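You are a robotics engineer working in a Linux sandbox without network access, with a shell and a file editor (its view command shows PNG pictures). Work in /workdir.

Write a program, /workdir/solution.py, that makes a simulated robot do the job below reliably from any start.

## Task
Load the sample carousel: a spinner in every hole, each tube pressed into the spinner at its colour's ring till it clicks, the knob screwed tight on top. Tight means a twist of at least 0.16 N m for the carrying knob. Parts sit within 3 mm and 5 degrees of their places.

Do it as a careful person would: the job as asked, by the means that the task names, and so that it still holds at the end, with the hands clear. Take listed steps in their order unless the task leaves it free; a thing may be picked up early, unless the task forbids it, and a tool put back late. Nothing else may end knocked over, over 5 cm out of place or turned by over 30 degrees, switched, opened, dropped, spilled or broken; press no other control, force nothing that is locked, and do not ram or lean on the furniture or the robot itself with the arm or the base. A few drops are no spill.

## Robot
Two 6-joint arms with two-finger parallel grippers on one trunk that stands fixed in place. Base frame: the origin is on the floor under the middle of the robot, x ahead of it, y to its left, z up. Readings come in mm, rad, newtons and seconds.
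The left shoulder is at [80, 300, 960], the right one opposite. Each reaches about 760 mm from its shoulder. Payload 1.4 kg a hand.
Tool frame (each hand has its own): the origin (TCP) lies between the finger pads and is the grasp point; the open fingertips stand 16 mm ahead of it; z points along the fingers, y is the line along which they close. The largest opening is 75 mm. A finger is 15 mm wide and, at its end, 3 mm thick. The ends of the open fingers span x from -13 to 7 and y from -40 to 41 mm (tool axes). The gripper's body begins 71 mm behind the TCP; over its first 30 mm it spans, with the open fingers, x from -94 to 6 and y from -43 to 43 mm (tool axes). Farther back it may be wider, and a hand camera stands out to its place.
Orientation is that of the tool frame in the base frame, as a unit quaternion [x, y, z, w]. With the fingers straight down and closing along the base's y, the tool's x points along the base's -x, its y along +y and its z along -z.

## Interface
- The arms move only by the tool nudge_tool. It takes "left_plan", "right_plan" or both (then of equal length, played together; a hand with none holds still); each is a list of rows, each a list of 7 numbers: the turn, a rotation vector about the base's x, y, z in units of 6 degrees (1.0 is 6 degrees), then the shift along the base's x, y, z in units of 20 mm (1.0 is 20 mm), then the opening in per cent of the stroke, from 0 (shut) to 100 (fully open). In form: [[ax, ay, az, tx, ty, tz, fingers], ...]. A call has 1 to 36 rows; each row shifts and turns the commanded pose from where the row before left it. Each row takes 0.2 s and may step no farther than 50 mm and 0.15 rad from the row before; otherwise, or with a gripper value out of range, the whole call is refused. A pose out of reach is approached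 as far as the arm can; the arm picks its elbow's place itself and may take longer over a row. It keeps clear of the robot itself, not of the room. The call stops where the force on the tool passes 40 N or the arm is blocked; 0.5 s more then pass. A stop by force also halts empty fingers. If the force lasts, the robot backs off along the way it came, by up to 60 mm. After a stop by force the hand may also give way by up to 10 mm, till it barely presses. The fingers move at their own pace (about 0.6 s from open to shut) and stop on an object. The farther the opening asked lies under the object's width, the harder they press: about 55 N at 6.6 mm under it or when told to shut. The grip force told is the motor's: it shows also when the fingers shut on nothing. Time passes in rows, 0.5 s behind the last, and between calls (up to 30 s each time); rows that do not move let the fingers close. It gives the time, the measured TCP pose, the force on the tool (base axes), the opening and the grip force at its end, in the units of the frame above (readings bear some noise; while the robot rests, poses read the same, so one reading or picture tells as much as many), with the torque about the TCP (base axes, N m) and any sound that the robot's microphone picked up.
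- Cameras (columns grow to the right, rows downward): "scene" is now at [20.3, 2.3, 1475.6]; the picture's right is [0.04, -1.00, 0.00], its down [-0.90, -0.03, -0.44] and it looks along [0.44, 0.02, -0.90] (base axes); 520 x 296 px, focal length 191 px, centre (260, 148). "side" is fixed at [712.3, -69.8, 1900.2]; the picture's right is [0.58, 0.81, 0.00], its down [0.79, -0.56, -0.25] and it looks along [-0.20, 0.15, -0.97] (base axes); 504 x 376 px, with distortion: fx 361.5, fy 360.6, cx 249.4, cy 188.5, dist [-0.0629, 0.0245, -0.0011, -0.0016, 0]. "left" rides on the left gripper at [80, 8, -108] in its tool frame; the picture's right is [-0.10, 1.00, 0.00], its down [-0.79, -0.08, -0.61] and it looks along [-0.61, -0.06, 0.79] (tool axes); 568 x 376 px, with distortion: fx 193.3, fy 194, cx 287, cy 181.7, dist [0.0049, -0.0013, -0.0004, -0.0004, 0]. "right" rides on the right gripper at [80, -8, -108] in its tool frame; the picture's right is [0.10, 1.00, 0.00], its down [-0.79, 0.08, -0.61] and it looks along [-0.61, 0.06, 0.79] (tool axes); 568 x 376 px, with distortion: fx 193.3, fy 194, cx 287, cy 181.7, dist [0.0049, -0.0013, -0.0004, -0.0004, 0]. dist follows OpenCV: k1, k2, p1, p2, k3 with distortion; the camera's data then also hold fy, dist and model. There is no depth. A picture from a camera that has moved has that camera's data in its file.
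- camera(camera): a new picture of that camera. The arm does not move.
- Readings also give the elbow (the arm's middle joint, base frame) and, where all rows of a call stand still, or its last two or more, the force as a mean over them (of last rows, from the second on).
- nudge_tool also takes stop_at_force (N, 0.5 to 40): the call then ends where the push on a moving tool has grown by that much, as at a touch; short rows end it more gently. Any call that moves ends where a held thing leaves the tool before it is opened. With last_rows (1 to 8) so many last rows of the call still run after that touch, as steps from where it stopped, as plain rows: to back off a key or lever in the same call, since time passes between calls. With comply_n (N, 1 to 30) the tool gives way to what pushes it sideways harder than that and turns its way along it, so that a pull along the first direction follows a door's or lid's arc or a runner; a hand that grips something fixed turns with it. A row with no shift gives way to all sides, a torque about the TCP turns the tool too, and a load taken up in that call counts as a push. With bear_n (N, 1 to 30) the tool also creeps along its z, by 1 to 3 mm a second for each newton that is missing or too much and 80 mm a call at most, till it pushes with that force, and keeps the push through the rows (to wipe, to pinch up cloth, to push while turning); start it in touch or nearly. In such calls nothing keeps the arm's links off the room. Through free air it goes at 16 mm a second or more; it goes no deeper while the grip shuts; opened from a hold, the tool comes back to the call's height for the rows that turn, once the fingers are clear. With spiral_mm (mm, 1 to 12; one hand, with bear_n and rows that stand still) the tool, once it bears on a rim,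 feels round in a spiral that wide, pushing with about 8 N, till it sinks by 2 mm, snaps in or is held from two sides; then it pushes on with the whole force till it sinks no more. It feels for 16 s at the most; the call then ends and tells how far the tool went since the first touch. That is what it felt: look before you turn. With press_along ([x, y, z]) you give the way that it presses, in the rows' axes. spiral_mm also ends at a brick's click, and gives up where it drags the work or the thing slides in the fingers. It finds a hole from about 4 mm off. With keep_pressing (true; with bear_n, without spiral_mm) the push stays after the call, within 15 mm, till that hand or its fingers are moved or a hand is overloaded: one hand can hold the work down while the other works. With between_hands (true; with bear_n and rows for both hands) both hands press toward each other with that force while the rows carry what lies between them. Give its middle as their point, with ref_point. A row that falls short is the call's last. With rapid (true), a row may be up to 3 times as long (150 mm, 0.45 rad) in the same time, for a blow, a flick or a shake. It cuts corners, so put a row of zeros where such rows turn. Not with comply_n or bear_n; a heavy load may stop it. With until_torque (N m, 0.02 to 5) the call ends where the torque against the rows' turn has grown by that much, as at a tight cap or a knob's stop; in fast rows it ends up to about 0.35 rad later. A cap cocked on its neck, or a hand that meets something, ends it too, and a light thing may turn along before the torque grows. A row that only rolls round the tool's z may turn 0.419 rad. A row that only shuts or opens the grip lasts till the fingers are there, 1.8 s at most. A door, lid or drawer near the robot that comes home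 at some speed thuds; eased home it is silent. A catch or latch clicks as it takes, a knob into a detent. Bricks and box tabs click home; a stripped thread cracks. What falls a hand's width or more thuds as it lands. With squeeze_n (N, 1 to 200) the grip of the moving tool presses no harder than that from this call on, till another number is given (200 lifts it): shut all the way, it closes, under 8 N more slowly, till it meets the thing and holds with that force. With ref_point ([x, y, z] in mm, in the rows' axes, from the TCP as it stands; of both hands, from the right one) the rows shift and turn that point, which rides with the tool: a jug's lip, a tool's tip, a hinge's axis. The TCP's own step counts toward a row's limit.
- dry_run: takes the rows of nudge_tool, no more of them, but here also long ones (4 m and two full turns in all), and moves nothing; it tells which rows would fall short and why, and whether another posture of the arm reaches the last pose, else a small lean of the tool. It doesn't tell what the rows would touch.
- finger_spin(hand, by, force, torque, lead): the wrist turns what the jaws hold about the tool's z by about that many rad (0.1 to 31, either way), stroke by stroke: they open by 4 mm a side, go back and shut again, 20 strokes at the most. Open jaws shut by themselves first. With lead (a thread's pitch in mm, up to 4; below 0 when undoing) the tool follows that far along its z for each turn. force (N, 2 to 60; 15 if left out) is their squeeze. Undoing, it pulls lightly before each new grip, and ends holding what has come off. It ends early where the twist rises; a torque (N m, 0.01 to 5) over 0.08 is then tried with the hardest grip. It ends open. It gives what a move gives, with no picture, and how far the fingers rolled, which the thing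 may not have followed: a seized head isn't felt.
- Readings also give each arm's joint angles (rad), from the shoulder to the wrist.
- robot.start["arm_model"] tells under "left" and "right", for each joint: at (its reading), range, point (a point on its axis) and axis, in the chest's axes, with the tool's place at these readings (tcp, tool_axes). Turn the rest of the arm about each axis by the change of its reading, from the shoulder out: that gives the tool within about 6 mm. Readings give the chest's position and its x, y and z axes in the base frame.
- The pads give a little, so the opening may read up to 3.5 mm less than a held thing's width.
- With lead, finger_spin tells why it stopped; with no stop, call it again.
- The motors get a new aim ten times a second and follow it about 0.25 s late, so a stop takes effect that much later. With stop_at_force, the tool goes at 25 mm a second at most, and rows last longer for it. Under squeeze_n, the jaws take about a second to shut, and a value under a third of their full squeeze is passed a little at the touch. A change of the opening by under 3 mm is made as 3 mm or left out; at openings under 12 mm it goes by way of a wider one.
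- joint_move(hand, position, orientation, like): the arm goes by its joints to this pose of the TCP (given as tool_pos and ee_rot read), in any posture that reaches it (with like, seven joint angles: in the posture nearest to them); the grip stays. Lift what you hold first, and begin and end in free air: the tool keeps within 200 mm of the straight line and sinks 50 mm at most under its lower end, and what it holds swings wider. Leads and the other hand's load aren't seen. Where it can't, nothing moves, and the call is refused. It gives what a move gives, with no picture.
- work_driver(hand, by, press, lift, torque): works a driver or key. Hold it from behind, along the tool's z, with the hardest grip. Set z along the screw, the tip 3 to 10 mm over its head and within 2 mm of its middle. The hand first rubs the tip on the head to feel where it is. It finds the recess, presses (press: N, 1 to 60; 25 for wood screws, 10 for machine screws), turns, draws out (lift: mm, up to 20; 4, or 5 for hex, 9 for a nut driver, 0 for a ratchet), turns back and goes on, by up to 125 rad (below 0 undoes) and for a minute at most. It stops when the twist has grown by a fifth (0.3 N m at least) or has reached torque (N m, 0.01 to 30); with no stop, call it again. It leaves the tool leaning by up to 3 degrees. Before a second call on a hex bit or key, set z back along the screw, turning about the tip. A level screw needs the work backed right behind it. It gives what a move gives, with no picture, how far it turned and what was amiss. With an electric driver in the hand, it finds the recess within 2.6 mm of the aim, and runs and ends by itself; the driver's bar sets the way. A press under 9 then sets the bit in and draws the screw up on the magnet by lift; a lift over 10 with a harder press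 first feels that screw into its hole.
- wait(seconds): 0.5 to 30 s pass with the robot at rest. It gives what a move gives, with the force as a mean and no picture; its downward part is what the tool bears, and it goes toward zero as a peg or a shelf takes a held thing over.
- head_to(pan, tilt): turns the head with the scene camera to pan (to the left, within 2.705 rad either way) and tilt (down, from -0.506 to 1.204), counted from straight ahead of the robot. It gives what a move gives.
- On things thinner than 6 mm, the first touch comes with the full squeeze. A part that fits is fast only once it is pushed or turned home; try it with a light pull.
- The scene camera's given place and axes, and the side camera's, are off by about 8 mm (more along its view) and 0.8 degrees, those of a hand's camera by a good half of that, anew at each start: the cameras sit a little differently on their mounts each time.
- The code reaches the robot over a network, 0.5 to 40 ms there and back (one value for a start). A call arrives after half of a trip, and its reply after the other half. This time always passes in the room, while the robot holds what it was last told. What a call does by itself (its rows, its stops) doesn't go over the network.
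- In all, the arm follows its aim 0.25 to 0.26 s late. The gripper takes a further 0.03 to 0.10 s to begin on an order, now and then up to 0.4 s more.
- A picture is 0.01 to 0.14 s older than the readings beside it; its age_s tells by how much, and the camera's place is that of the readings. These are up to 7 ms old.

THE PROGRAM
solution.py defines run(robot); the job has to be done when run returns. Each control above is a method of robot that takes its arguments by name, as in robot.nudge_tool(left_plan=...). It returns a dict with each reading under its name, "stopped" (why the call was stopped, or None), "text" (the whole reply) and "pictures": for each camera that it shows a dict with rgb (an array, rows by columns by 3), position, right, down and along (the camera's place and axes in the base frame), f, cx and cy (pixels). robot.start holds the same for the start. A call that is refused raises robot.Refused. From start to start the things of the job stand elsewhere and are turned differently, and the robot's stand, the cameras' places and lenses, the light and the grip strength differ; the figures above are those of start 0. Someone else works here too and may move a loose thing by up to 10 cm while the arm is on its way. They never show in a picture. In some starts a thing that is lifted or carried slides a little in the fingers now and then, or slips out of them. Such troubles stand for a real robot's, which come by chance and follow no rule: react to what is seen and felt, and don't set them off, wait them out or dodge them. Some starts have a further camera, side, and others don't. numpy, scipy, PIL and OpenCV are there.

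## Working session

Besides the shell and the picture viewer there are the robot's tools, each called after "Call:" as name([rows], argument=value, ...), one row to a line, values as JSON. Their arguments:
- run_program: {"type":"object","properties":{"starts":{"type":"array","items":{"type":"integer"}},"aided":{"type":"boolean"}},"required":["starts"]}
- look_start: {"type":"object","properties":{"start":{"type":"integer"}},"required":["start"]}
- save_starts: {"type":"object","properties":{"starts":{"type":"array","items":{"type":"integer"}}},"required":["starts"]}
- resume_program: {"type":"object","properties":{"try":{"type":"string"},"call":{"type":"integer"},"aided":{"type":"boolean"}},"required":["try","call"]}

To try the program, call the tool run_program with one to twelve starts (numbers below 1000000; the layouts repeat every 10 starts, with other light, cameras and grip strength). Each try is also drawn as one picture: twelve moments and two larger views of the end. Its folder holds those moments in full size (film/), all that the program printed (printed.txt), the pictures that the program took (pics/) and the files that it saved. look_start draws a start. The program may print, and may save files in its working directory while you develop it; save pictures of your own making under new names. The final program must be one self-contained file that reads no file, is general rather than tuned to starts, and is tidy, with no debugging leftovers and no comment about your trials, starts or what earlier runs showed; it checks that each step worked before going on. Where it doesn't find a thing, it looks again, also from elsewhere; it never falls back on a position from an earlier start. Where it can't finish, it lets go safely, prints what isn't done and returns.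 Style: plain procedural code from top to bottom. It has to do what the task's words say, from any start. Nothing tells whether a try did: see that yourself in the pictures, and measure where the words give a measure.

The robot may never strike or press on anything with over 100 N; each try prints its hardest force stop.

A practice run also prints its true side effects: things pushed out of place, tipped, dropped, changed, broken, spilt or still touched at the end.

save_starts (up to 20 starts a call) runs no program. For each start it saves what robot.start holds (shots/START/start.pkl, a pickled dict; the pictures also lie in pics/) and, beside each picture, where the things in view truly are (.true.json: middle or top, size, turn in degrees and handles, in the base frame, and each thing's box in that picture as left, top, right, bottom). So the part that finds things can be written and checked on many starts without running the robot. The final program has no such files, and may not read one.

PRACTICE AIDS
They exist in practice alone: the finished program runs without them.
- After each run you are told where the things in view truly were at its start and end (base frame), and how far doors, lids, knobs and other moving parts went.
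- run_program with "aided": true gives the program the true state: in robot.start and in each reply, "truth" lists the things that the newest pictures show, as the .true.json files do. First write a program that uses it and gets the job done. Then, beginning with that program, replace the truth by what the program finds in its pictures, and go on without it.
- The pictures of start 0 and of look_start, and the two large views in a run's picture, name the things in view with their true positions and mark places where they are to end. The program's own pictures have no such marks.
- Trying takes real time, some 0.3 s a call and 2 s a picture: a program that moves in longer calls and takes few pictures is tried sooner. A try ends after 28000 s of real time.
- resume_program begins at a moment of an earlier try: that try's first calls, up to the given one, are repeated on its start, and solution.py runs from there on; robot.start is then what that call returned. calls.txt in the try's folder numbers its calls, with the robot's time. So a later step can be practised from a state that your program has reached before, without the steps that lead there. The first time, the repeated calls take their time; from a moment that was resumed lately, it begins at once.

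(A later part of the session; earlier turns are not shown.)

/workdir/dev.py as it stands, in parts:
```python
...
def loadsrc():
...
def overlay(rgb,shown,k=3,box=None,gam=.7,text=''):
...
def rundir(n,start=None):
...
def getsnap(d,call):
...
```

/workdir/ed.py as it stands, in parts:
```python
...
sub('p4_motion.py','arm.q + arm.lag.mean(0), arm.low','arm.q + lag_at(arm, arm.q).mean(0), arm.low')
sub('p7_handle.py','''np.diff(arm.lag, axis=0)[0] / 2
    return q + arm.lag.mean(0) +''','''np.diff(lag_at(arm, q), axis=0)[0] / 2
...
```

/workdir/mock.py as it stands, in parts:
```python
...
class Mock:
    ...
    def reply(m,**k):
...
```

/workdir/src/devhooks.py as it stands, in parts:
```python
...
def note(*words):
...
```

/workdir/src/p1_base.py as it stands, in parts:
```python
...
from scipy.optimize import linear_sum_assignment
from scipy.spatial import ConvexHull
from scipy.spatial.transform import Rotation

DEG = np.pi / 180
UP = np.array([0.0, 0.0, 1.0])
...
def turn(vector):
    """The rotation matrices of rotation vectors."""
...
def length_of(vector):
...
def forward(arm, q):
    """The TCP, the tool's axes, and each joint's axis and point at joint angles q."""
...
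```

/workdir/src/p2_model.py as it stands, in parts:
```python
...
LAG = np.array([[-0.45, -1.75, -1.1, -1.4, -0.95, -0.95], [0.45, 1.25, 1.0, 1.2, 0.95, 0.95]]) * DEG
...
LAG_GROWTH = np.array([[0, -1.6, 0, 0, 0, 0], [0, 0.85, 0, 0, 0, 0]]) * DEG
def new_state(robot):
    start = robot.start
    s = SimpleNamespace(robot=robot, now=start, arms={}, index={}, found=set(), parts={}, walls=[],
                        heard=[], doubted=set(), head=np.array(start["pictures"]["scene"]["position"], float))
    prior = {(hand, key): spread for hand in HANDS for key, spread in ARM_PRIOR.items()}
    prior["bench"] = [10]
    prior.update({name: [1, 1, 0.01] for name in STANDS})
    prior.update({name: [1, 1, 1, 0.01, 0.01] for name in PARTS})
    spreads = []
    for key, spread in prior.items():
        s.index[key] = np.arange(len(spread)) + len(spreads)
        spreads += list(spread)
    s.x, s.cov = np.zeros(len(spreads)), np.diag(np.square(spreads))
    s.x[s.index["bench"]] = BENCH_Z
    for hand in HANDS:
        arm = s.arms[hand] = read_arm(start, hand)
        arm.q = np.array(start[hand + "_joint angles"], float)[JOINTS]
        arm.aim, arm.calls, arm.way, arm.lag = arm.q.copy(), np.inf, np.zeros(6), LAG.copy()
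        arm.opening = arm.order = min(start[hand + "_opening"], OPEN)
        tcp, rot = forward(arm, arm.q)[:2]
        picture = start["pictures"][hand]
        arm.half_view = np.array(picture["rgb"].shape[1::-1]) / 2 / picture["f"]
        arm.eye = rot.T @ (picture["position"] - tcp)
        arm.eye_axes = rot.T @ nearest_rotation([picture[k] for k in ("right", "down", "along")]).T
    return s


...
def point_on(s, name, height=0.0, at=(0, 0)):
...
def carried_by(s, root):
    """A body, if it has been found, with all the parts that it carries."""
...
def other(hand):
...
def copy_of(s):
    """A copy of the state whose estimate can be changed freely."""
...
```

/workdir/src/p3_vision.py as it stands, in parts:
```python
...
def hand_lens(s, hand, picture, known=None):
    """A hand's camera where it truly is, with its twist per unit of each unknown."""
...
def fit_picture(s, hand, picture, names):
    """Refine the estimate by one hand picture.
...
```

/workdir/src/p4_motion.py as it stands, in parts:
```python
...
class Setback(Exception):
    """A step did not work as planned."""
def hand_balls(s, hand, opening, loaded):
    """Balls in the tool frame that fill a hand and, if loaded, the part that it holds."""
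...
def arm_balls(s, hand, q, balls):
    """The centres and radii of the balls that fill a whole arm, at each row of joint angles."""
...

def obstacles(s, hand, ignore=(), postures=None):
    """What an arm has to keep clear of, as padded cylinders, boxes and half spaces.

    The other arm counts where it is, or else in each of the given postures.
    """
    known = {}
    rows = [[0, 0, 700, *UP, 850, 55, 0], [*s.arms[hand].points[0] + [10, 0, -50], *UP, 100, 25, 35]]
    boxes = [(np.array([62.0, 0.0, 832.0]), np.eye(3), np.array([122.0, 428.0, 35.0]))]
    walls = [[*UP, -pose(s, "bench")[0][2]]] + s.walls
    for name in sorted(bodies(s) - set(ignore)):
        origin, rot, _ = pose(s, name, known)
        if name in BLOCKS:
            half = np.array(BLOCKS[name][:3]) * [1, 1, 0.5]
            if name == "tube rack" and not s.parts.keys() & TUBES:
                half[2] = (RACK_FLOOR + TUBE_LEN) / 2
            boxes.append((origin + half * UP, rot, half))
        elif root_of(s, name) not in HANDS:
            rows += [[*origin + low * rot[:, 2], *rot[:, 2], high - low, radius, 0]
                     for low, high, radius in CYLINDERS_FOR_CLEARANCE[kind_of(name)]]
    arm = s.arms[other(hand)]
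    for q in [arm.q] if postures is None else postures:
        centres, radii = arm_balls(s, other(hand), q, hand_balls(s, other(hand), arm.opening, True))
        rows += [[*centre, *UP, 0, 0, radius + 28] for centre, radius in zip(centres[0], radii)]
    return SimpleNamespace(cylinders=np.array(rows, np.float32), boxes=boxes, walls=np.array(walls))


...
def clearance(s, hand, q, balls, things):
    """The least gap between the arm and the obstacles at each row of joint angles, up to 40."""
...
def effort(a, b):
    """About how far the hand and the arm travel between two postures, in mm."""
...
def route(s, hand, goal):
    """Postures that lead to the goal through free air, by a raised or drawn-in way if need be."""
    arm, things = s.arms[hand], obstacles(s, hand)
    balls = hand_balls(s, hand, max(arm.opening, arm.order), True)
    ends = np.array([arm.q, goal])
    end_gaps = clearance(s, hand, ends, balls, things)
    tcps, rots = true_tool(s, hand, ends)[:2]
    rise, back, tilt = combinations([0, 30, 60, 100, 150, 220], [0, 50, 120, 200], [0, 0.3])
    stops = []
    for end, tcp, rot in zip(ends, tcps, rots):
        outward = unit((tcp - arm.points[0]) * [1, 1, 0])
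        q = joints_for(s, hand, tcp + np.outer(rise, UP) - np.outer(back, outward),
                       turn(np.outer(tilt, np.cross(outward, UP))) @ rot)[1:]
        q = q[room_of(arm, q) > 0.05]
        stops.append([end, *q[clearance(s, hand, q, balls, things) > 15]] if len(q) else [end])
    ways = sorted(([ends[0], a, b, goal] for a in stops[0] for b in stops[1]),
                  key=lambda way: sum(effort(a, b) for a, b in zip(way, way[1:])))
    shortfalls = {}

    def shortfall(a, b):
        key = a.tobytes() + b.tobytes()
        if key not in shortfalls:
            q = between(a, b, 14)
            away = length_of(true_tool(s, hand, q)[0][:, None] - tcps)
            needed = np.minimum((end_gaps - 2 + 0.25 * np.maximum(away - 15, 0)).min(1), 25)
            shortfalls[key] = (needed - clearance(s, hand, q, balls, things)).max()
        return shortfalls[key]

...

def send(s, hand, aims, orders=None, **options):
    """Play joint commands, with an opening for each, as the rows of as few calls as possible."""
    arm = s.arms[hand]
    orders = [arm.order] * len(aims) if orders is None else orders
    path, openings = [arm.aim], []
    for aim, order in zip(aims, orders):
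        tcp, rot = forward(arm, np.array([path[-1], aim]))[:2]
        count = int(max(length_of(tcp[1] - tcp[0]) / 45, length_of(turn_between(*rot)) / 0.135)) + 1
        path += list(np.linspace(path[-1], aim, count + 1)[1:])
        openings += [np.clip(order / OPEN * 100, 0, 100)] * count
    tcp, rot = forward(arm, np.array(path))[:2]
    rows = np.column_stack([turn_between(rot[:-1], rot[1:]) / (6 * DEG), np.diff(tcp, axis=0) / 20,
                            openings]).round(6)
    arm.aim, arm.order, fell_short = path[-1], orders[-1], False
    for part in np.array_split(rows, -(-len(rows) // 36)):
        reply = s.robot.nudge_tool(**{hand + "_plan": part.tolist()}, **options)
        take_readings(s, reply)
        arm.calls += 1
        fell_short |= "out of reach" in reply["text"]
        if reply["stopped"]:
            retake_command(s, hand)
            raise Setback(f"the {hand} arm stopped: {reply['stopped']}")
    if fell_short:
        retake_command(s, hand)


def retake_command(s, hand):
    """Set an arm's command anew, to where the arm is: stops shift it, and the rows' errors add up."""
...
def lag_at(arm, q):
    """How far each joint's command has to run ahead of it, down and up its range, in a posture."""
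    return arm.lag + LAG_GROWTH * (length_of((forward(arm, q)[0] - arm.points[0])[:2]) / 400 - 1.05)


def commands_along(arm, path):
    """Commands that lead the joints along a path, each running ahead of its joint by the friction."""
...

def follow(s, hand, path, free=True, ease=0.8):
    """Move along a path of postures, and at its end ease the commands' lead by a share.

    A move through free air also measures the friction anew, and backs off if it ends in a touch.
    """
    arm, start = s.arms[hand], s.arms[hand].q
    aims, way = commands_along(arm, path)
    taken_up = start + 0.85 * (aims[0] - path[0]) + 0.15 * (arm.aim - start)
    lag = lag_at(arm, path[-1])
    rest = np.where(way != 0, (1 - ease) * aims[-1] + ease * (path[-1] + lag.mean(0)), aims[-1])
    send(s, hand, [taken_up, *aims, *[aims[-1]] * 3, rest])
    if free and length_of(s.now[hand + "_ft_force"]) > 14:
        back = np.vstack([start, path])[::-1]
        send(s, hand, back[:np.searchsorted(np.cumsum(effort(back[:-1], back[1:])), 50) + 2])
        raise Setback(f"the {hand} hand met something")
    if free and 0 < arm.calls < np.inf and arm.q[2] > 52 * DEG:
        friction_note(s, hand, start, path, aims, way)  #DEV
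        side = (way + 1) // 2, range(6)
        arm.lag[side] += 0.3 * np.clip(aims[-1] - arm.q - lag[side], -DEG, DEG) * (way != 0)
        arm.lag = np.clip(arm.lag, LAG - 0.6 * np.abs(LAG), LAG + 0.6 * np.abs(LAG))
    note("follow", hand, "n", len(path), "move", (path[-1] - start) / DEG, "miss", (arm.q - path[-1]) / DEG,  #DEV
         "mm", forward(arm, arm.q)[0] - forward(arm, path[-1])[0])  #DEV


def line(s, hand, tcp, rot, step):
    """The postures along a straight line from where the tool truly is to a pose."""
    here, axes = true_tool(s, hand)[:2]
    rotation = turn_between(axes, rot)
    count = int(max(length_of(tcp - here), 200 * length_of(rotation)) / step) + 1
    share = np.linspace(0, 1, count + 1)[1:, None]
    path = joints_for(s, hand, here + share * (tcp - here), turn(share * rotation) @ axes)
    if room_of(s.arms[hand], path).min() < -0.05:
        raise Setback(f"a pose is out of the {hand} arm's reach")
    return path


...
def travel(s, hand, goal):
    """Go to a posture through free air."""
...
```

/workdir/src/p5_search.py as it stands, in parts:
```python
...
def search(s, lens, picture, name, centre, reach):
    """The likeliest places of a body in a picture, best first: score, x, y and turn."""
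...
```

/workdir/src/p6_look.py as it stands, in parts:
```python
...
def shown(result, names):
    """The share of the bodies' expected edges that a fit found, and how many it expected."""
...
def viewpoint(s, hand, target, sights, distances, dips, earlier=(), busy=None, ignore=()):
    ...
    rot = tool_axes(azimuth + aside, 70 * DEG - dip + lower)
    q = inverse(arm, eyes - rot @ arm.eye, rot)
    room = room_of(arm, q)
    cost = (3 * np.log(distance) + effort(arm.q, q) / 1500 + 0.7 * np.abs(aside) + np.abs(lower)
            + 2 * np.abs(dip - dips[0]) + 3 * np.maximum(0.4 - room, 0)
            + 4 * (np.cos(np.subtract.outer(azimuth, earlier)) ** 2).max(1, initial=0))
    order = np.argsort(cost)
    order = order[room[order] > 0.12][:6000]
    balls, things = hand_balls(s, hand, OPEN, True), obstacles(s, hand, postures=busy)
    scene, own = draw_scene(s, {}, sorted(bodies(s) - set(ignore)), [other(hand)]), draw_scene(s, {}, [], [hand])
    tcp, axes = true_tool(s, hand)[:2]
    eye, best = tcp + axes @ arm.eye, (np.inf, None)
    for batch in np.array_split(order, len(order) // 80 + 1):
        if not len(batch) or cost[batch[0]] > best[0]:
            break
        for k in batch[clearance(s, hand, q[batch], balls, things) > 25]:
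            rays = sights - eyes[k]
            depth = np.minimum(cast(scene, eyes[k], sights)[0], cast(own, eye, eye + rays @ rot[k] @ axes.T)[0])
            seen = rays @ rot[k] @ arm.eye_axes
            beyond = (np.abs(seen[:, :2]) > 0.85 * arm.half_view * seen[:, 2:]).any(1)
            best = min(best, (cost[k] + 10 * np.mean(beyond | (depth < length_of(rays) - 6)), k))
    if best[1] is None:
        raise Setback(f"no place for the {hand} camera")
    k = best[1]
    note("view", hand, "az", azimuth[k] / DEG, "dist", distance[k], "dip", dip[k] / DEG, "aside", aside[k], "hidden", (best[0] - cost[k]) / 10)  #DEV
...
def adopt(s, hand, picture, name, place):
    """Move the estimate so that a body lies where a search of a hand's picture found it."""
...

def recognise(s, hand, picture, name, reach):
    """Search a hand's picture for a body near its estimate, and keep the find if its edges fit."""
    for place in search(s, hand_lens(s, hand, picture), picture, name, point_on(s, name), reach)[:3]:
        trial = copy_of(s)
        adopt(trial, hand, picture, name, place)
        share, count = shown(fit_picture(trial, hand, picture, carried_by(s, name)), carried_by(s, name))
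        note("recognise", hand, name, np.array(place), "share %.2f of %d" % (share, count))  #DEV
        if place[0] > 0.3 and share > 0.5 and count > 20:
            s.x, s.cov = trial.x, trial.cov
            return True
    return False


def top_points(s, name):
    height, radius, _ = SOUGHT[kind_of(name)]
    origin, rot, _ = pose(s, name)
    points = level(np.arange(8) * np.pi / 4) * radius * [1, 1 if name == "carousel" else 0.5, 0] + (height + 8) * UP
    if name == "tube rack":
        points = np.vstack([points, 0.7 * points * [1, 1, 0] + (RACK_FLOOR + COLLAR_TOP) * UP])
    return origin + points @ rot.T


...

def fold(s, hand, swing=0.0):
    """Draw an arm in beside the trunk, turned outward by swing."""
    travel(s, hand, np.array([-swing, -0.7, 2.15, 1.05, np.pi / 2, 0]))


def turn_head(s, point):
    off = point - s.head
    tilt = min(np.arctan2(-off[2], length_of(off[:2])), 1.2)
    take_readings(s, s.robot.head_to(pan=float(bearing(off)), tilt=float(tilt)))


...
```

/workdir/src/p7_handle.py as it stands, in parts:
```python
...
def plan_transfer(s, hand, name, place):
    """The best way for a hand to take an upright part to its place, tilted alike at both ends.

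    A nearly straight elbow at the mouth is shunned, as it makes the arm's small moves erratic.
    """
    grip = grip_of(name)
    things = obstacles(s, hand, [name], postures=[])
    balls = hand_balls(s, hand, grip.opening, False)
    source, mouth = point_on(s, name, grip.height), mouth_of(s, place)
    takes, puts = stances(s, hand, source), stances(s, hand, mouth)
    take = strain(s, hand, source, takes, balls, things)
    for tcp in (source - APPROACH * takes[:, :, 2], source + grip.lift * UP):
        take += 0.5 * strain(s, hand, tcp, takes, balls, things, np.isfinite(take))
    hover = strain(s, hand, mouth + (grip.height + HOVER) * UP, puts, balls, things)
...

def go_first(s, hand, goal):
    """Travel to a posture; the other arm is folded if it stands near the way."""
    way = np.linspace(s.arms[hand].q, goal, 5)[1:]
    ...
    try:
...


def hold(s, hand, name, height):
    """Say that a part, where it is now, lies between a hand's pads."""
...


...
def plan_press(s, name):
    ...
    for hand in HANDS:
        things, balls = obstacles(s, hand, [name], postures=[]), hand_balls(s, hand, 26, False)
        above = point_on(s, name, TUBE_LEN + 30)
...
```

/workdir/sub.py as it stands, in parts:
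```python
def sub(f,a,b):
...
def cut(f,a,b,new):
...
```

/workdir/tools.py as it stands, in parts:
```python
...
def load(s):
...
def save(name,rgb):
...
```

```bash
cd /workdir; cat > e5.py <<'E'
from sub import *
f='src/p1_base.py'
sub(f,"from scipy.spatial import ConvexHull\n","from scipy.spatial import ConvexHull\nfrom scipy.spatial.distance import cdist\n")
f='src/p2_model.py'
sub(f,"""        arm.aim, arm.calls, arm.way, arm.lag = arm.q.copy(), np.inf, np.zeros(6), LAG.copy()
""","""        arm.aim, arm.calls, arm.way = arm.q.copy(), np.inf, np.zeros(6)
        arm.lag, arm.local_lag = LAG.copy(), np.zeros((2, 6))
""")
sub(f,"heard=[], doubted=set(),","heard=[], doubted=set(), shunned=[],")
f='src/p4_motion.py'
sub(f,'''def obstacles(s, hand, ignore=(), postures=None):
    """What an arm has to keep clear of, as padded cylinders, boxes and half spaces.

    The other arm counts where it is, or else in each of the given postures.
    """
''','''def arm_gap(s, hand, q, postures=None):
    """The room to spare between the arms at each row of joint angles, up to 40; forearms need more of it.

    The other arm counts where it is, or else in each of the given postures.
    """
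    sides = []
    for which, angles in ((hand, q), (other(hand), s.arms[other(hand)].q if postures is None else postures)):
        centres, radii = arm_balls(s, which, np.array(angles), hand_balls(s, which, s.arms[which].opening, True))
        radii[-8:] += 22
        sides += [centres.reshape(-1, 3), np.tile(radii + 14, len(centres))]
    gaps = (cdist(sides[0], sides[2]) - sides[3]).min(1) - sides[1]
    return np.minimum(gaps.reshape(len(np.atleast_2d(q)), -1).min(1), 40)


def obstacles(s, hand, ignore=()):
    """What an arm has to keep clear of besides the other arm, as padded cylinders, boxes and half spaces."""
''')
sub(f,'''    arm = s.arms[other(hand)]
    for q in [arm.q] if postures is None else postures:
        centres, radii = arm_balls(s, other(hand), q, hand_balls(s, other(hand), arm.opening, True))
        rows += [[*centre, *UP, 0, 0, radius + 28] for centre, radius in zip(centres[0], radii)]
''','')
sub(f,'''    end_gaps = clearance(s, hand, ends, balls, things)
''','''    gaps = lambda q: np.column_stack([clearance(s, hand, q, balls, things), arm_gap(s, hand, q)])
    end_gaps = gaps(ends)
    if end_gaps[1].min() < -3:
        raise Setback(f"the {hand} arm's goal is blocked")
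''')
sub(f,"q[clearance(s, hand, q, balls, things) > 15]","q[gaps(q).min(1) > 15]")
sub(f,'''            needed = np.minimum((end_gaps - 2 + 0.25 * np.maximum(away - 15, 0)).min(1), 25)
            shortfalls[key] = (needed - clearance(s, hand, q, balls, things)).max()
''','''            needed = np.minimum((end_gaps - 2 + 0.25 * np.maximum(away - 15, 0)[..., None]).min(1), 25)
            shortfalls[key] = (needed - gaps(q)).max()
''')
sub(f,'''def send(s, hand, aims, orders=None, **options):
    """Play joint commands, with an opening for each, as the rows of as few calls as possible."""
''','''def send(s, hand, aims, orders=None, **options):
    """Play joint commands, with an opening for each, as the rows of as few calls as possible."""
''')
sub(f,'''    return arm.lag + LAG_GROWTH * (length_of((forward(arm, q)[0] - arm.points[0])[:2]) / 400 - 1.05)
''','''    reach = length_of((forward(arm, q)[0] - arm.points[0])[:2])
    return arm.lag + LAG_GROWTH * (reach / 400 - 1.05) + arm.local_lag * np.exp(-(effort(arm.q, q) / 150) ** 2)
''')
cut(f,'def follow(','def line(','''def follow(s, hand, path, free=True, ease=0.8, **options):
    """Move along a path of postures, and at its end ease the commands' lead by a share.

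    What the joints fall short by corrects the friction that is reckoned with nearby, and in free
    air also everywhere. A move through free air backs off if it ends in a touch.
    """
    arm, start = s.arms[hand], s.arms[hand].q
    aims, way = commands_along(arm, path)
    taken_up = start + 0.85 * (aims[0] - path[0]) + 0.15 * (arm.aim - start)
    rest = np.where(way != 0, (1 - ease) * aims[-1] + ease * (path[-1] + lag_at(arm, path[-1]).mean(0)), aims[-1])
    arm.local_lag = arm.local_lag * np.exp(-(effort(start, path[-1]) / 150) ** 2)
    send(s, hand, [taken_up, *aims, *[aims[-1]] * 3, rest], **options)
    note("follow", hand, "n", len(path), "move", (path[-1] - start) / DEG, "miss", (arm.q - path[-1]) / DEG,  #DEV
         "mm", forward(arm, arm.q)[0] - forward(arm, path[-1])[0])  #DEV
    miss = length_of(forward(arm, arm.q)[0] - forward(arm, path[-1])[0])
    if free and (length_of(s.now[hand + "_ft_force"]) > 14 or miss > 28):
        back = np.vstack([start, path[:effort(arm.q, path).argmin()]])[::-1]
        send(s, hand, back[:np.searchsorted(effort(arm.q, back) > 50, True) + 1] + arm.lag.mean(0))
        raise Setback(f"the {hand} hand met something")
    if 0 < arm.calls < np.inf:
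        side, short = ((way + 1) // 2, range(6)), np.clip(path[-1] - arm.q, -DEG, DEG) * (way != 0)
        arm.local_lag[side] = np.clip(arm.local_lag[side] + LOCAL_GAINS * short, -DEG, DEG)
        if free and arm.q[2] > 52 * DEG:
            arm.lag[side] += 0.25 * short
            arm.lag = np.clip(arm.lag, LAG - 0.6 * np.abs(LAG), LAG + 0.6 * np.abs(LAG))


''')
E
cat sub.py; python - <<'E'
import pickle,glob,numpy as np
DEG=np.pi/180
# is the shortfall of a joint predictive of the next one's in the same direction nearby?
import re
rows=[]
for f in glob.glob('/workdir/runs/022_*/log.txt'):
    last={}
    for l in open(f):
        if ' follow ' in l:
            h=l.split('follow ')[1].split()[0]
            g=lambda k:np.array(l.split(k+' [')[1].split(']')[0].split(),float)
            mv,ms=g('move'),g('miss'); n=int(re.search(r' n (\d+)',l).group(1))
            eff=np.linalg.norm(mv*DEG*[550,500,400,240,200,130])
            if eff>90: last[h]={}
            d=last.setdefault(h,{})
            for j in range(6):
                if abs(mv[j])>0.1 and eff<=90:
                    k=(j,np.sign(mv[j]))
                    if k in d: rows.append((j,d[k]*k[1],ms[j]*k[1],abs(mv[j])))
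                    d[k]=ms[j]
rows=np.array(rows)
for j in range(6):
    r=rows[rows[:,0]==j]; r=r[(abs(r[:,1])<1.5)&(abs(r[:,2])<1.5)]
    print(j,len(r),'mean',r[:,2].mean().round(2),'sd',r[:,2].std().round(2),'slope',np.polyfit(r[:,1],r[:,2],1).round(2),'corr',np.corrcoef(r[:,1],r[:,2])[0,1].round(2))
E
```

```text
def sub(f,a,b):
    p=open('/workdir/src/'+f).read();assert p.count(a)>=1,(f,a);open('/workdir/src/'+f,'w').write(p.replace(a,b))
def cut(f,a,b,new):
    "replace from marker a up to (not including) marker b"
    p=open('/workdir/src/'+f).read();i=p.index(a);j=p.index(b,i+1) if b else len(p);open('/workdir/src/'+f,'w').write(p[:i]+new+p[j:])
0 91 mean -0.03 sd 0.1 slope [ 0.14 -0.03] corr 0.15
1 478 mean -0.17 sd 0.34 slope [ 0.51 -0.07] corr 0.54
2 317 mean -0.13 sd 0.42 slope [ 0.15 -0.11] corr 0.16
3 317 mean -0.05 sd 0.43 slope [ 0.22 -0.04] corr 0.21
4 129 mean -0.06 sd 0.18 slope [ 0.16 -0.04] corr 0.14
5 104 mean -0.02 sd 0.15 slope [ 0.06 -0.01] corr 0.06
```

```bash
cd /workdir; sed -n '/^def solve_edges/,$p' src/p3_vision.py; cat t29.py
```

```text
def solve_edges(s, mean, firmness, maps, edges, offsets, weights, scales):
    """Move the estimate so that the edges meet their measured offsets, ignoring strays."""
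    groups = {name: np.nonzero(edges.owners == name)[0] for name in maps}
    rest, step = offsets - edges.guess, np.zeros(len(s.x))
    for scale in scales:
        weight = weights / (1 + (rest / scale) ** 2) ** 2 / EDGE_NOISE ** 2
        information, pull = firmness.copy(), firmness @ (mean - s.x)
        for name, i in groups.items():
            weighted = edges.rows[i].T * weight[i]
            information += maps[name].T @ (weighted @ edges.rows[i]) @ maps[name]
            pull += maps[name].T @ (weighted @ offsets[i])
        step = np.linalg.solve(information, pull)
        for name, i in groups.items():
            rest[i] = offsets[i] - edges.rows[i] @ (maps[name] @ step)
    s.x = s.x + step
    return information, rest


def fit_picture(s, hand, picture, names):
    """Refine the estimate by one hand picture.

    Returns, for each body, the share of its expected edges that were found, and their number.
    """
    image = cv2.GaussianBlur(picture["rgb"].astype(np.float32), (0, 0), 0.6)
    mean, firmness = s.x.copy(), np.linalg.inv(s.cov)
    information, cov, result = firmness, s.cov, {}
    for stage, reach in enumerate((3.0, 3.0, 2.0, 1.5)):
        known = {}
        lens = hand_lens(s, hand, picture, known)
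        edges = joined(outline(s, draw_scene(s, known), lens, names, known),
                       finger_outline(s, hand, lens, known) if hand in names else None)
        if edges is None:
            break
        linearise(lens, edges)
        maps = body_maps(s, hand, lens, sorted(set(edges.owners)), known)
        edges.guess = np.zeros(len(edges.points))
        if stage < 2:
            doubt = np.zeros(len(edges.points))
            for name, m in maps.items():
                rows = edges.rows[edges.owners == name]
                doubt[edges.owners == name] = np.sqrt(((rows @ (m @ cov @ m.T)) * rows).sum(1))
            groups = {name: root_of(s, name) if stage == 0 else name for name in maps}
            groups = np.array([groups[name] for name in edges.owners])
            for group in set(groups):
                i = np.nonzero(groups == group)[0]
                wide = min(3.5 * np.percentile(doubt[i], 80), 24)
                if wide > 2.5 and len(i) >= 12:
                    edges.guess[i] = edges.normals[i] @ best_shift(image, edges, i, np.ceil(wide))
        offsets, clear = find_edges(image, edges, edges.guess, reach)
        information, rest = solve_edges(s, mean, firmness, maps, edges, offsets, clear * edges.trust,
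                                        reach * np.array([1, 0.6, 0.45]))
        cov = np.linalg.inv(information)
        matched = (clear > 0) & (np.abs(rest) < 0.8)
        expected = {name: matched[(edges.owners == name) & (matched | ~edges.either)] for name in maps}
        result = {name: (found.mean(), len(found)) for name, found in expected.items() if len(found)}
    s.cov = (cov + cov.T) / 2
    s.shown = (edges, rest, matched) if result else None  #DEV
    return result


def band_evidence(strip, step):
    """How much each place in a strip looks like the middle of a band as wide as the glass (0 to 1)."""
    channels = np.stack([strip.mean(2) / 2.5, (strip[..., 1] + strip[..., 2]) / 2 - strip[..., 0]], -1)
    middle, beside = (cv2.blur(channels, (int(width / step) | 1, 5)) for width in (2 * GLASS_RADIUS, 3))
    left, right = (middle - np.roll(beside, sign * round((GLASS_RADIUS + 1.5) / step), 1) for sign in (1, -1))
    above, below = np.maximum(np.minimum(left, right), 0), np.maximum(np.minimum(-left, -right), 0)
    clutter = cv2.dilate(np.maximum(length_of(left), length_of(right)), np.ones((1, int(6 / step) | 1)))
    teal = above[..., 1]
    return np.hypot(above[..., 0] + below[..., 0], teal) / (clutter + 1.5) * np.minimum(0.6 + teal / 6, 1)


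def fit_glass(s, hand, picture, name):
    """Refine the estimate by a tube's glass, a faint teal band; tells how many mm of it were seen."""
    known, step, reach = {}, 0.25, 20
    lens = hand_lens(s, hand, picture, known)
    origin, rot, _ = pose(s, name, known)
    points = origin + np.outer(np.arange(136) + 2, rot[:, 2])
    across = unit(np.cross(points - lens.at, rot[:, 2]))
    offsets = np.arange(-reach - 8, reach + 8.1, step)
    pixels = project(lens, points[:, None] + offsets[:, None] * across[:, None])
    visible = (in_picture(lens, pixels[:, len(offsets) // 2], 6)
               & (cast(draw_scene(s, known), lens.at, points)[0] > length_of(points - lens.at) - 4))
    if visible.sum() < 25:
        return 0
    evidence = band_evidence(sample(picture["rgb"].astype(np.float32), pixels), step) * visible[:, None]
    edges = SimpleNamespace(points=points[4::8], across=across[4::8], tangents=np.tile(rot[:, 2], (17, 1)),
                            owners=np.array([name] * 17), guess=np.zeros(17))
    linearise(lens, edges)
    scale = (np.diff(pixels[4::8], axis=1)[:, len(offsets) // 2] * edges.normals).sum(1) / step
    maps = body_maps(s, hand, lens, [name], known)
    ends = np.nonzero(visible[4::8])[0][[0, -1]]
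    moves = edges.rows[ends] @ maps[name] / scale[ends, None]
    lines = np.column_stack(combinations(*[np.arange(-reach, reach + 0.1, 0.5)] * 2))
    surprise = (lines @ np.linalg.inv(moves @ s.cov @ moves.T + 0.1 * np.eye(2)) * lines).sum(1)
    share = np.clip((np.arange(17) - ends[0]) / (ends[1] - ends[0]), 0, 1)
    columns = np.round((lines[:, :1] + np.diff(lines) * share - offsets[0]) / step).astype(int)
    evidence = evidence.reshape(17, 8, -1).mean(1)
    best = columns[np.argmax(evidence[np.arange(17), columns].sum(1) - 0.5 * np.log1p(surprise / 2))]
    window = best[:, None] + np.arange(-5, 6)
    near = evidence[np.arange(17)[:, None], window]
    weights = np.maximum(near - 0.6 * near.max(1, keepdims=True), 0) + 1e-9
    found = (weights * offsets[window]).sum(1) / weights.sum(1) * scale
    clear = near.max(1) * (near.max(1) > 0.12)
    edges.guess = offsets[best] * scale
    if clear.sum() > 1.2:
        information, rest = solve_edges(s, s.x.copy(), np.linalg.inv(s.cov), maps, edges, found, 16 * clear,
                                        [1.5, 0.8, 0.6, 0.6])
        s.cov = np.linalg.inv(information)
        s.glass = evidence, offsets, found / scale, clear, rest  #DEV
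        return 8 * int(((clear > 0) & (np.abs(rest) < 0.6)).sum())
    return 0
from dev import *
M=loadsrc()
ims=[]
for c in (14,16):
    s,cam,pic=getsnap(rundir(22,37),c)
    for place in M.search(s,M.hand_lens(s,cam,pic),pic,'tube rack',M.point_on(s,'tube rack'),90)[:1]:
        t=M.copy_of(s);M.adopt(t,cam,pic,'tube rack',place)
        r=M.fit_picture(t,cam,pic,['tube rack']);print(place,r,t.x[t.index['tube rack']])
        ims.append(overlay(pic['rgb'],t.shown,k=3,box=(150,170,400,376),gam=1))
        l=M.hand_lens(t,cam,pic)
        for nm,p in (('top',(0,0,60)),('side',(0,46,30)),('side2',(95,0,30)),('side3',(0,-46,30)),('bench',(130,0,0)),('bench',(0,90,0)),('bench',(-130,0,0))):
            u=M.project(l,M.point_on(t,'tube rack',p[2],p[:2])[None])[0].round().astype(int)
            if M.in_picture(l,u): print(nm,pic['rgb'][u[1]-1:u[1]+2,u[0]-1:u[0]+2].mean((0,1)))
save('t29.png',np.hstack(ims))
```

```bash
cd /workdir; cat src/p5_search.py
```

```text
# ---------------------------------------------------------------- searching a picture

CELL = 4.0
# The height of the plane in which a body is sought, its radius, and the turns that are tried.
SOUGHT = {"carousel": (PLATE_Z, 104, np.arange(0, 360, 9) * DEG),
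          "spinner rack": (55, 112, np.arange(0, 180, 9) * DEG),
          "tube rack": (60, 106, np.arange(0, 180, 9) * DEG),
          "knob": (22, 24, [0.0])}


def put(s, name, xy, yaw, spread=(12, 12, 0.1)):
    """Say that a stand, or a part, stands on the bench."""
    if name in STANDS:
        reset(s, name, [*xy, yaw], spread)
        s.found.add(name)
    else:
        seat_part(s, name, "bench", [*xy, 0], [*spread[:2], 0.2, 0.004, 0.004])


def plane_grid(centre, half):
    steps = np.arange(-int(half / CELL), int(half / CELL) + 1) * CELL
    return centre + np.stack([*np.meshgrid(steps, steps), np.zeros((len(steps),) * 2)], -1)


def likeness(s, lens, image, name, centre, reach, yaws):
    """The places within reach of a centre that look most like a body: score, x, y and turn."""
    height, radius, _ = SOUGHT[kind_of(name)]
    trial = copy_of(s)
    centre = np.array([*centre[:2], pose(s, "bench")[0][2] + height])
    patch, area = plane_grid(centre, radius + 24), plane_grid(centre, radius + 24 + reach)
    pixels = project(lens, area)
    blur = max(0.6 * length_of(centre - lens.at) / lens.focal[0] / CELL, 0.7)
    view = sample(image, pixels)
    view = cv2.GaussianBlur(cv2.medianBlur(view, 5) if name == "tube rack" else view, (0, 0), 0.7)
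    margin = len(patch) // 2
    inside = in_picture(lens, pixels)[margin:-margin, margin:-margin]
    scores = []
    for yaw in yaws:
        put(trial, name, centre[:2], yaw)
        names = [name] if name == "tube rack" else carried_by(trial, name)
        depth, colour = cast(draw_scene(trial, {}, names, ()), lens.at, patch.reshape(-1, 3))
        drawn = cv2.GaussianBlur(colour.reshape(patch.shape).astype(np.float32), (0, 0), blur)
        mask = cv2.dilate(np.isfinite(depth).reshape(patch.shape[:2]).astype(np.float32),
                          cv2.getStructuringElement(cv2.MORPH_ELLIPSE, (9, 9)))
        scores.append(correlation(view, drawn, mask, 0.2 if name == "tube rack" else 2) * inside)
    best, which = np.max(scores, 0), np.argmax(scores, 0)
    peaks = np.argwhere((best == cv2.dilate(best, np.ones((11, 11)))) & (best > 0))
    return sorted(((best[i, j], *area[i + margin, j + margin, :2], yaws[which[i, j]]) for i, j in peaks),
                  reverse=True)


def features(rgb, strongest=2):
    """Colours as brightness and hue, with a limit to the hue's strength."""
    grey = rgb.mean(-1, keepdims=True)
    hue = 1.2 * (rgb - grey) / (grey + 40)
    hue /= np.maximum(length_of(hue) / strongest, 1)[..., None]
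    return np.concatenate([np.sqrt(grey / 255), hue], -1).astype(np.float32)


def correlation(view, drawn, mask, strongest):
    """How well a masked drawing agrees with each place in a view, in brightness and in hue."""
    def summed(values, weights):
        return cv2.matchTemplate(values, weights, cv2.TM_CCORR)

    view, drawn, mask = features(view, strongest), features(drawn, strongest), mask / mask.sum()
    mean = (drawn * mask[..., None]).sum((0, 1))
    means = np.stack([summed(view[..., c], mask) for c in range(4)], -1)
    spread = summed((view ** 2).sum(2), mask) - (means ** 2).sum(2)
    own = (mask[..., None] * (drawn - mean) ** 2).sum()
    agreed = summed(view, mask[..., None] * (drawn - mean)) / np.sqrt((np.maximum(spread, 0) + 0.05 * own) * own)
    return agreed - length_of(means[..., 1:] - mean[1:])


def search(s, lens, picture, name, centre, reach):
    """The likeliest places of a body in a picture, best first: score, x, y and turn."""
    image, yaws = picture["rgb"].astype(np.float32), SOUGHT[kind_of(name)][2]
    places = []
    for _, x, y, yaw in likeness(s, lens, image, name, centre, reach, yaws)[:4]:
        finer = yaw + np.arange(-3, 4) * 3 * DEG if len(yaws) > 1 else yaws
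        places += likeness(s, lens, image, name, [x, y], 20, finer)[:1]
    return sorted(places, reverse=True)
```

```bash
cd /workdir; sed -i "s#f='src/#f='#" e5.py; python - <<'E'
import re
p=open('/workdir/e5.py').read()
p=p.replace('''        send(s, hand, back[:np.searchsorted(effort(arm.q, back) > 50, True) + 1] + arm.lag.mean(0))
''','''        send(s, hand, back[:np.argmax(np.r_[effort(arm.q, back) > 50, True]) + 1])
''').replace("LOCAL_GAINS * short","np.multiply([0.2, 0.55, 0.3, 0.3, 0.2, 0.2], short)").replace("shunned=[],","tried=[],")
open('/workdir/e5.py','w').write(p)
E
python e5.py; cat > e6.py <<'E'
from sub import *
f='p3_vision.py'
sub(f,'''def fit_picture(s, hand, picture, names):
    """Refine the estimate by one hand picture.
''','''def fit_picture(s, hand, picture, names, reaches=(3, 3, 2, 1.5)):
    """Refine the estimate by one hand picture, seeking each edge within these reaches in turn.
''')
sub(f,"enumerate((3.0, 3.0, 2.0, 1.5))","enumerate(reaches)")
f='p4_motion.py'
sub(f,'''    """Play joint commands, with an opening for each, as the rows of as few calls as possible."""
''','''    """Play joint commands, with an opening for each, as the rows of as few calls as possible.

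    A stop is a setback, unless the options ask for one; the command then has to be retaken.
    """
''')
sub(f,'''        if reply["stopped"]:
            retake_command(s, hand)
''','''        if "spiral_mm" in options or reply["stopped"] and "until_torque" in options:
            arm.calls = np.inf
            return
        if reply["stopped"]:
            retake_command(s, hand)
''')
f='p6_look.py'
sub(f,"obstacles(s, hand, postures=busy)","obstacles(s, hand)")
sub(f,'''        for k in batch[clearance(s, hand, q[batch], balls, things) > 25]:
''','''        batch = batch[clearance(s, hand, q[batch], balls, things) > 25]
        for k in batch[arm_gap(s, hand, q[batch], busy) > 22] if len(batch) else []:
''')
cut(f,'def recognise(','def top_points','''def recognise(s, hand, picture, name, reach):
    """Search a hand's picture for a body near its estimate, and keep the find if its edges fit."""
    names = carried_by(s, name)
    for place in search(s, hand_lens(s, hand, picture), picture, name, point_on(s, name), reach)[:3]:
        found, fits = copy_of(s), []
        adopt(found, hand, picture, name, place)
        for reaches in ((3, 3, 2, 1.5), (10, 8, 5, 3, 2, 1.5)):
            trial = copy_of(found)
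            fits.append((*shown(fit_picture(trial, hand, picture, names, reaches), names), trial))
        share, count, trial = max(fits, key=lambda fit: fit[0])
        note("recognise", hand, name, np.array(place), "shares %.2f %.2f of %d" % (fits[0][0], fits[1][0], count))  #DEV
        if place[0] > 0.3 and share > 0.5 and count > 20:
            s.x, s.cov = trial.x, trial.cov
            return True
    return False


''')
cut(f,'def fold(','def turn_head','''def folded(swing):
    """The posture of an arm drawn in beside the trunk, turned outward by swing."""
    return np.array([-swing, -0.7, 2.15, 1.05, np.pi / 2, 0])


def fold(s, hand, swing=0.0, busy=()):
    """Fold an arm, turned as much farther out as the other arm needs, now and in its busy postures."""
    goals = np.array([folded(swing + more) for more in (0, 0.4, 0.8, 1.2, 1.6)])
    gaps = arm_gap(s, hand, goals, [s.arms[other(hand)].q, *busy])
    goal = goals[np.argmax(np.minimum(gaps, 25))]
    if effort(s.arms[hand].q, goal) > 30:
        travel(s, hand, goal)


def make_room(s, hand, postures):
    """Fold the other arm away if it stands near any of these postures of a hand."""
    if arm_gap(s, hand, postures).min() < 20:
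        fold(s, other(hand), busy=postures)


def go_first(s, hand, goal):
    """Travel to a posture; the other arm gives way."""
    way = np.linspace(s.arms[hand].q, goal, 5)[1:]
    make_room(s, hand, way)
    try:
        route(s, hand, goal)
    except Setback:
        fold(s, other(hand), 0.4, way)
    travel(s, hand, goal)


''')
f='p7_handle.py'
cut(f,'def go_first(','def hold(','')
sub(f,"things = obstacles(s, hand, [name], postures=[])","things = obstacles(s, hand, [name])")
sub(f,"obstacles(s, hand, [name], postures=[]),","obstacles(s, hand, [name]),")
sub('p8_knob.py',', postures=[])',')')
E
python e6.py; grep -n "postures=" src/*.py; cat > t31.py <<'E'
from dev import *
M=loadsrc()
for c in (14,16):
    s,cam,pic=getsnap(rundir(22,37),c)
    print(M.recognise(s,cam,pic,'tube rack',90), s.x[s.index['tube rack']])
E
NOTE=1 python t31.py; grep -n "def getsnap" -A12 dev.py
```

```text
src/p4_motion.py:33:def arm_gap(s, hand, q, postures=None):
recognise right tube rack [   0.65  448.65 -268.17    2.09] shares 0.31 0.33 of 104
recognise right tube rack [   0.36  516.65 -276.17    0.58] shares 0.25 0.28 of 101
False [ 488.65 -268.17    2.15]
recognise right tube rack [   0.53  468.65 -260.17    2.3 ] shares 0.37 0.52 of 109
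True [ 486.04 -269.34    2.2 ]
36:def getsnap(d,call):
37-    f=sorted(glob.glob(d+'/snap/%04d_*.pkl'%call),key=lambda f:os.path.basename(f)[5:-4] not in('left','right','scene'))[0];s=types.SimpleNamespace(**pickle.load(open(f,'rb')));s.robot=None
38-    cam=os.path.basename(f)[5:-4]
39-    return s,cam,(getpic(d,call,cam) if cam in('left','right','scene') else None)
40-def getcalls(d):
41-    out=[];f=open(d+'/calls.pkl','rb')
42-    while True:
43-        try: out.append(pickle.load(f))
44-        except EOFError: return out
```

```bash
cd /workdir; cat > t31.py <<'E'
from dev import *
M=loadsrc()
ims=[]
for c in (14,16):
    s,cam,pic=getsnap(rundir(22,37),c)
    for place in M.search(s,M.hand_lens(s,cam,pic),pic,'tube rack',M.point_on(s,'tube rack'),90)[:1]:
        t=M.copy_of(s);M.adopt(t,cam,pic,'tube rack',place)
        for rs in ((10,8,5,3,2,1.5),(14,12,10,8,8,5,5,3,3,2,1.5)):
            u=M.copy_of(t); r=M.fit_picture(u,cam,pic,['tube rack'],rs);print(place,r,u.x[u.index['tube rack']],u.x[u.index['bench']])
            ims.append(overlay(pic['rgb'],u.shown,k=2,box=(130,150,420,376),gam=1))
save('t31.png',np.vstack([np.hstack(ims[:2]),np.hstack(ims[2:])]))
E
python t31.py; python - <<'E'
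import json
for t in json.load(open('/workdir/shots/7/pics/000_scene.true.json')) if 0 else []: pass
E
grep -h "overview tube\|view" runs/022_start37/log.txt | head; ls runs/022_start37; grep -i -m3 "tube rack\|tube_rack" runs/022_start37/*.txt | cut -c1-250
```

```text
(np.float32(0.65472955), np.float64(448.650603555742), np.float64(-268.1651683280508), np.float64(2.0943951023931953)) {np.str_('tube rack'): (np.float64(0.3269230769230769), 104)} [ 465.23 -260.61    2.1 ] [734.19]
(np.float32(0.65472955), np.float64(448.650603555742), np.float64(-268.1651683280508), np.float64(2.0943951023931953)) {np.str_('tube rack'): (np.float64(0.33653846153846156), 104)} [ 465.88 -260.02    2.1 ] [734.56]
(np.float32(0.53404254), np.float64(468.650603555742), np.float64(-260.1651683280508), np.float64(2.303834612632515)) {np.str_('tube rack'): (np.float64(0.5229357798165137), 109)} [ 486.04 -269.34    2.2 ] [745.58]
(np.float32(0.53404254), np.float64(468.650603555742), np.float64(-260.1651683280508), np.float64(2.303834612632515)) {np.str_('tube rack'): (np.float64(0.5321100917431193), 109)} [ 486.26 -269.15    2.2 ] [745.73]
[10 25s] overview carousel [  0.79 608.65  19.83   2.78   0.18 304.65 -32.17   2.3 ]
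[10 27s] overview spinner rack [  0.83 484.65 299.83   1.41   0.48 476.65 251.83   1.41]
[10 28s] overview tube rack [   0.61  488.65 -268.17    2.15    0.38  568.65   27.83    1.2 ]
[10 28s] overview knob [  0.84 396.65 -48.17   0.     0.56 952.65 347.83   0.  ]
[12 35s] view right az 20.00 dist 270 dip 48.00 aside 0.00 hidden 0.00
[14 42s] view right az -60.00 dist 270 dip 48.00 aside 0.00 hidden 0.00
[16 49s] view right az 70.00 dist 270 dip 48.00 aside 0.00 hidden 0.00
[18 58s] view left az -40.00 dist 270 dip 18.00 aside 0.00 hidden 0.12
[20 68s] view left az 20.00 dist 270 dip 18.00 aside -0.30 hidden 0.12
[22 78s] view left az -10.00 dist 270 dip 18.00 aside 0.00 hidden 0.12
calls.pkl
calls.txt
film
film.png
friction.pkl
log.txt
pics
printed.txt
snap
solution.py
runs/022_start37/log.txt:[10 28s] overview tube rack [   0.61  488.65 -268.17    2.15    0.38  568.65   27.83    1.2 ]
runs/022_start37/log.txt:[14 42s] recognise right tube rack [   0.65  448.65 -268.17    2.09] share 0.31 of 110
runs/022_start37/log.txt:[14 42s] recognise right tube rack [   0.36  516.65 -276.17    0.58] share 0.25 of 99
runs/022_start37/printed.txt:Not done: the tube rack was not found
```

View /workdir/v/t31.png

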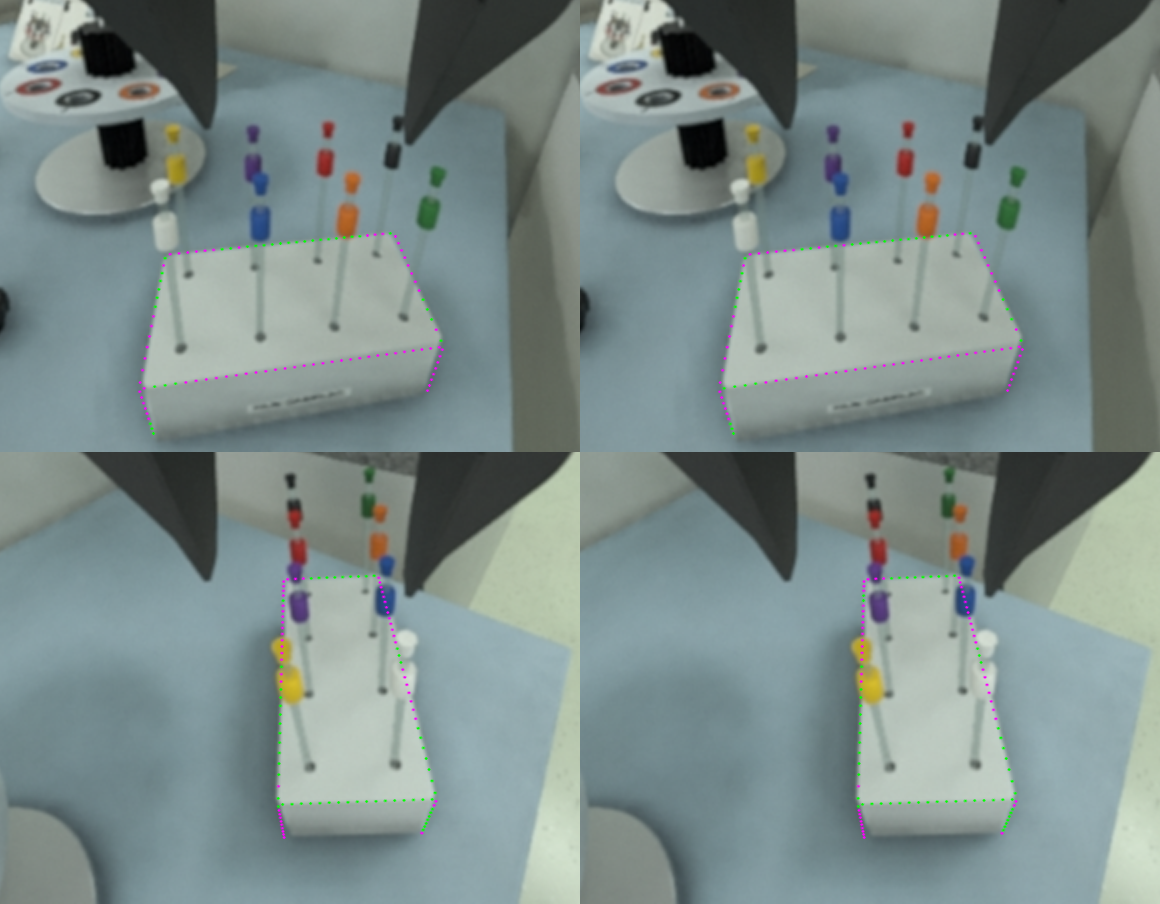

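```bash
cd /workdir; sed -n '/^def edge_profiles/,/^def solve_edges/p;/^def profiles/,/^def solve_edges/p' src/p3_vision.py | head -5; grep -n "^def " src/p3_vision.py; sed -n '/^def outline/,/^def finger_outline/p' src/p3_vision.py | head -70;  sed -n '/^def find_edges/,/^def solve_edges/p' src/p3_vision.py
```

```text
5:def lens_of(picture):
15:def hand_lens(s, hand, picture, known=None):
30:def project(lens, points):
43:def in_picture(lens, pixels, margin=3):
47:def sample(image, pixels):
55:def box_corners(low, high):
60:def faces_of(corners):
69:def moved_faces(faces, origin, rot):
74:def draw_scene(s, known, names=None, hands=HANDS):
100:def cast(scene, eye, targets):
136:def line_points(lens, a, b, spacing):
142:def outline(s, scene, lens, names, known, spacing=2.5):
196:def finger_outline(s, hand, lens, known):
214:def joined(*groups):
222:def linearise(lens, edges):
235:def best_shift(image, edges, chosen, reach):
249:def find_edges(image, edges, guess, reach):
267:def body_maps(s, hand, lens, names, known):
274:def solve_edges(s, mean, firmness, maps, edges, offsets, weights, scales):
292:def fit_picture(s, hand, picture, names, reaches=(3, 3, 2, 1.5)):
334:def band_evidence(strip, step):
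345:def fit_glass(s, hand, picture, name):
def outline(s, scene, lens, names, known, spacing=2.5):
    """Points on the bodies' visible edges, each with the colour step expected across it.

    Between a pale thing and the wall or a white tube, the light decides which side is the brighter.
    """
    pieces = []
    for k in np.nonzero(np.isin(scene.owners, names) & (scene.trust > 0))[0]:
        foot, axis, length, radius = scene.foot[k], scene.axis[k], scene.length[k], scene.radius[k]
        off = lens.at - foot
        toward = off - (off @ axis) * axis
        distance = np.linalg.norm(toward)
        toward, beside = toward / distance, np.cross(axis, toward / distance)
        count = int(np.clip(2 * np.pi * radius * lens.focal[0] / np.linalg.norm(off) / spacing, 8, 120))
        angle = (np.arange(count)[:, None] + 0.5) * 2 * np.pi / count
        ring = foot + radius * (np.cos(angle) * toward + np.sin(angle) * beside)
        tangents = np.cos(angle) * beside - np.sin(angle) * toward
        lines = [(ring + length * axis, tangents)]
        if length > 1:
            lines.append((ring, tangents))
            near = min(radius / distance, 1)
            for sign in (1, -1):
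                a = foot + radius * (near * toward + sign * np.sqrt(1 - near ** 2) * beside)
                lines.append(line_points(lens, a, a + length * axis, spacing))
        pieces += [(*line, scene.owners[k], scene.trust[k]) for line in lines]
    for name in set(names) & set(BLOCKS):
        origin, rot, _ = pose(s, name, known)
        length, width, height = BLOCKS[name][:3]
        corners = origin + box_corners((-length, -width, 0), (length, width, height)) @ rot.T
        pieces += [(*line_points(lens, corners[a], corners[b], 1.5 * spacing), name, 1.0)
                   for a, b in ((0, 1), (2, 3), (4, 5), (6, 7), (1, 3), (5, 7), (1, 5), (3, 7))]
    if not pieces:
        return None
    points, tangents = (np.vstack([piece[k] for piece in pieces]) for k in (0, 1))
    owners, trust = (np.concatenate([[piece[k]] * len(piece[0]) for piece in pieces]) for k in (2, 3))
    keep = in_picture(lens, project(lens, points))
    points, tangents, owners, trust = points[keep], tangents[keep], owners[keep], trust[keep]
    distance = np.linalg.norm(points - lens.at, axis=1)
    across = unit(np.cross(points - lens.at, tangents))
    pixel = across * (distance / lens.focal[0])[:, None]
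    steps = np.array([-1.2, -0.1, 0, 0.1, 1.2])[:, None, None]
    depth, colour = cast(scene, lens.at, (points + steps * pixel).reshape(-1, 3))
    depth, colour = depth.reshape(5, -1), colour.reshape(5, -1, 3)
    contrast = colour[3] - colour[1]
    size = np.linalg.norm(contrast, axis=1)
    veiled = ((colour == GRIPPER).all(2) & (depth < distance)).any(0)
    sides = colour[[1, 3]]
    either = (sides > 115).all((0, 2)) & ((sides == WALL).all(2).any(0) | (owners == "white tube"))
    keep = ((depth[2] > distance - 0.7) & ~veiled & (size > np.where(either, 1, 25))
            & (((colour[4] - colour[0]) * contrast).sum(1) > 0.5 * size ** 2))
    contrast[either] = 25
    return SimpleNamespace(points=points[keep], across=across[keep], tangents=tangents[keep], either=either[keep],
                           contrast=contrast[keep], owners=owners[keep], trust=trust[keep])


def finger_outline(s, hand, lens, known):
def find_edges(image, edges, guess, reach):
    """How far along its normal each edge truly lies, and how clearly it shows (0 to 1)."""
    steps = np.arange(-reach - 0.75, reach + 0.76, 0.5)
    at = edges.pixels[:, None] + (guess[:, None] + steps)[..., None] * edges.normals[:, None]
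    profile = np.einsum("nkc,nc->nk", sample(image, at), unit(edges.contrast))
    slope, steps = (profile[:, 3:] - profile[:, :-3]) / 1.5, steps[:-3] + 0.75
    slope[edges.either] = np.abs(slope[edges.either])
    best = np.argmax(slope * (1 - 0.4 * (steps / reach) ** 2), 1)
    row, k = np.arange(len(best)), np.clip(best, 1, len(steps) - 2)
    before, peak, after = slope[row, k - 1], slope[row, k], slope[row, k + 1]
    fine = np.clip((before - after) / np.minimum(before - 2 * peak + after, -1e-6), -2, 2) / 4
    clear = (k == best) & (peak > 3) & (peak > 0.06 * np.linalg.norm(edges.contrast, axis=1))
    return guess + steps[k] + fine, clear * np.minimum(peak / 20, 1)


EDGE_NOISE = 1.0


def body_maps(s, hand, lens, names, known):
    """For each body, its twist against the camera, and the zoom, per unit of each unknown."""
    zoom = np.zeros(len(s.x))
    zoom[s.index[hand, "zoom"]] = 1
    return {name: np.vstack([pose(s, name, known)[2] - lens.twist, zoom]) for name in names}


def solve_edges(s, mean, firmness, maps, edges, offsets, weights, scales):
```

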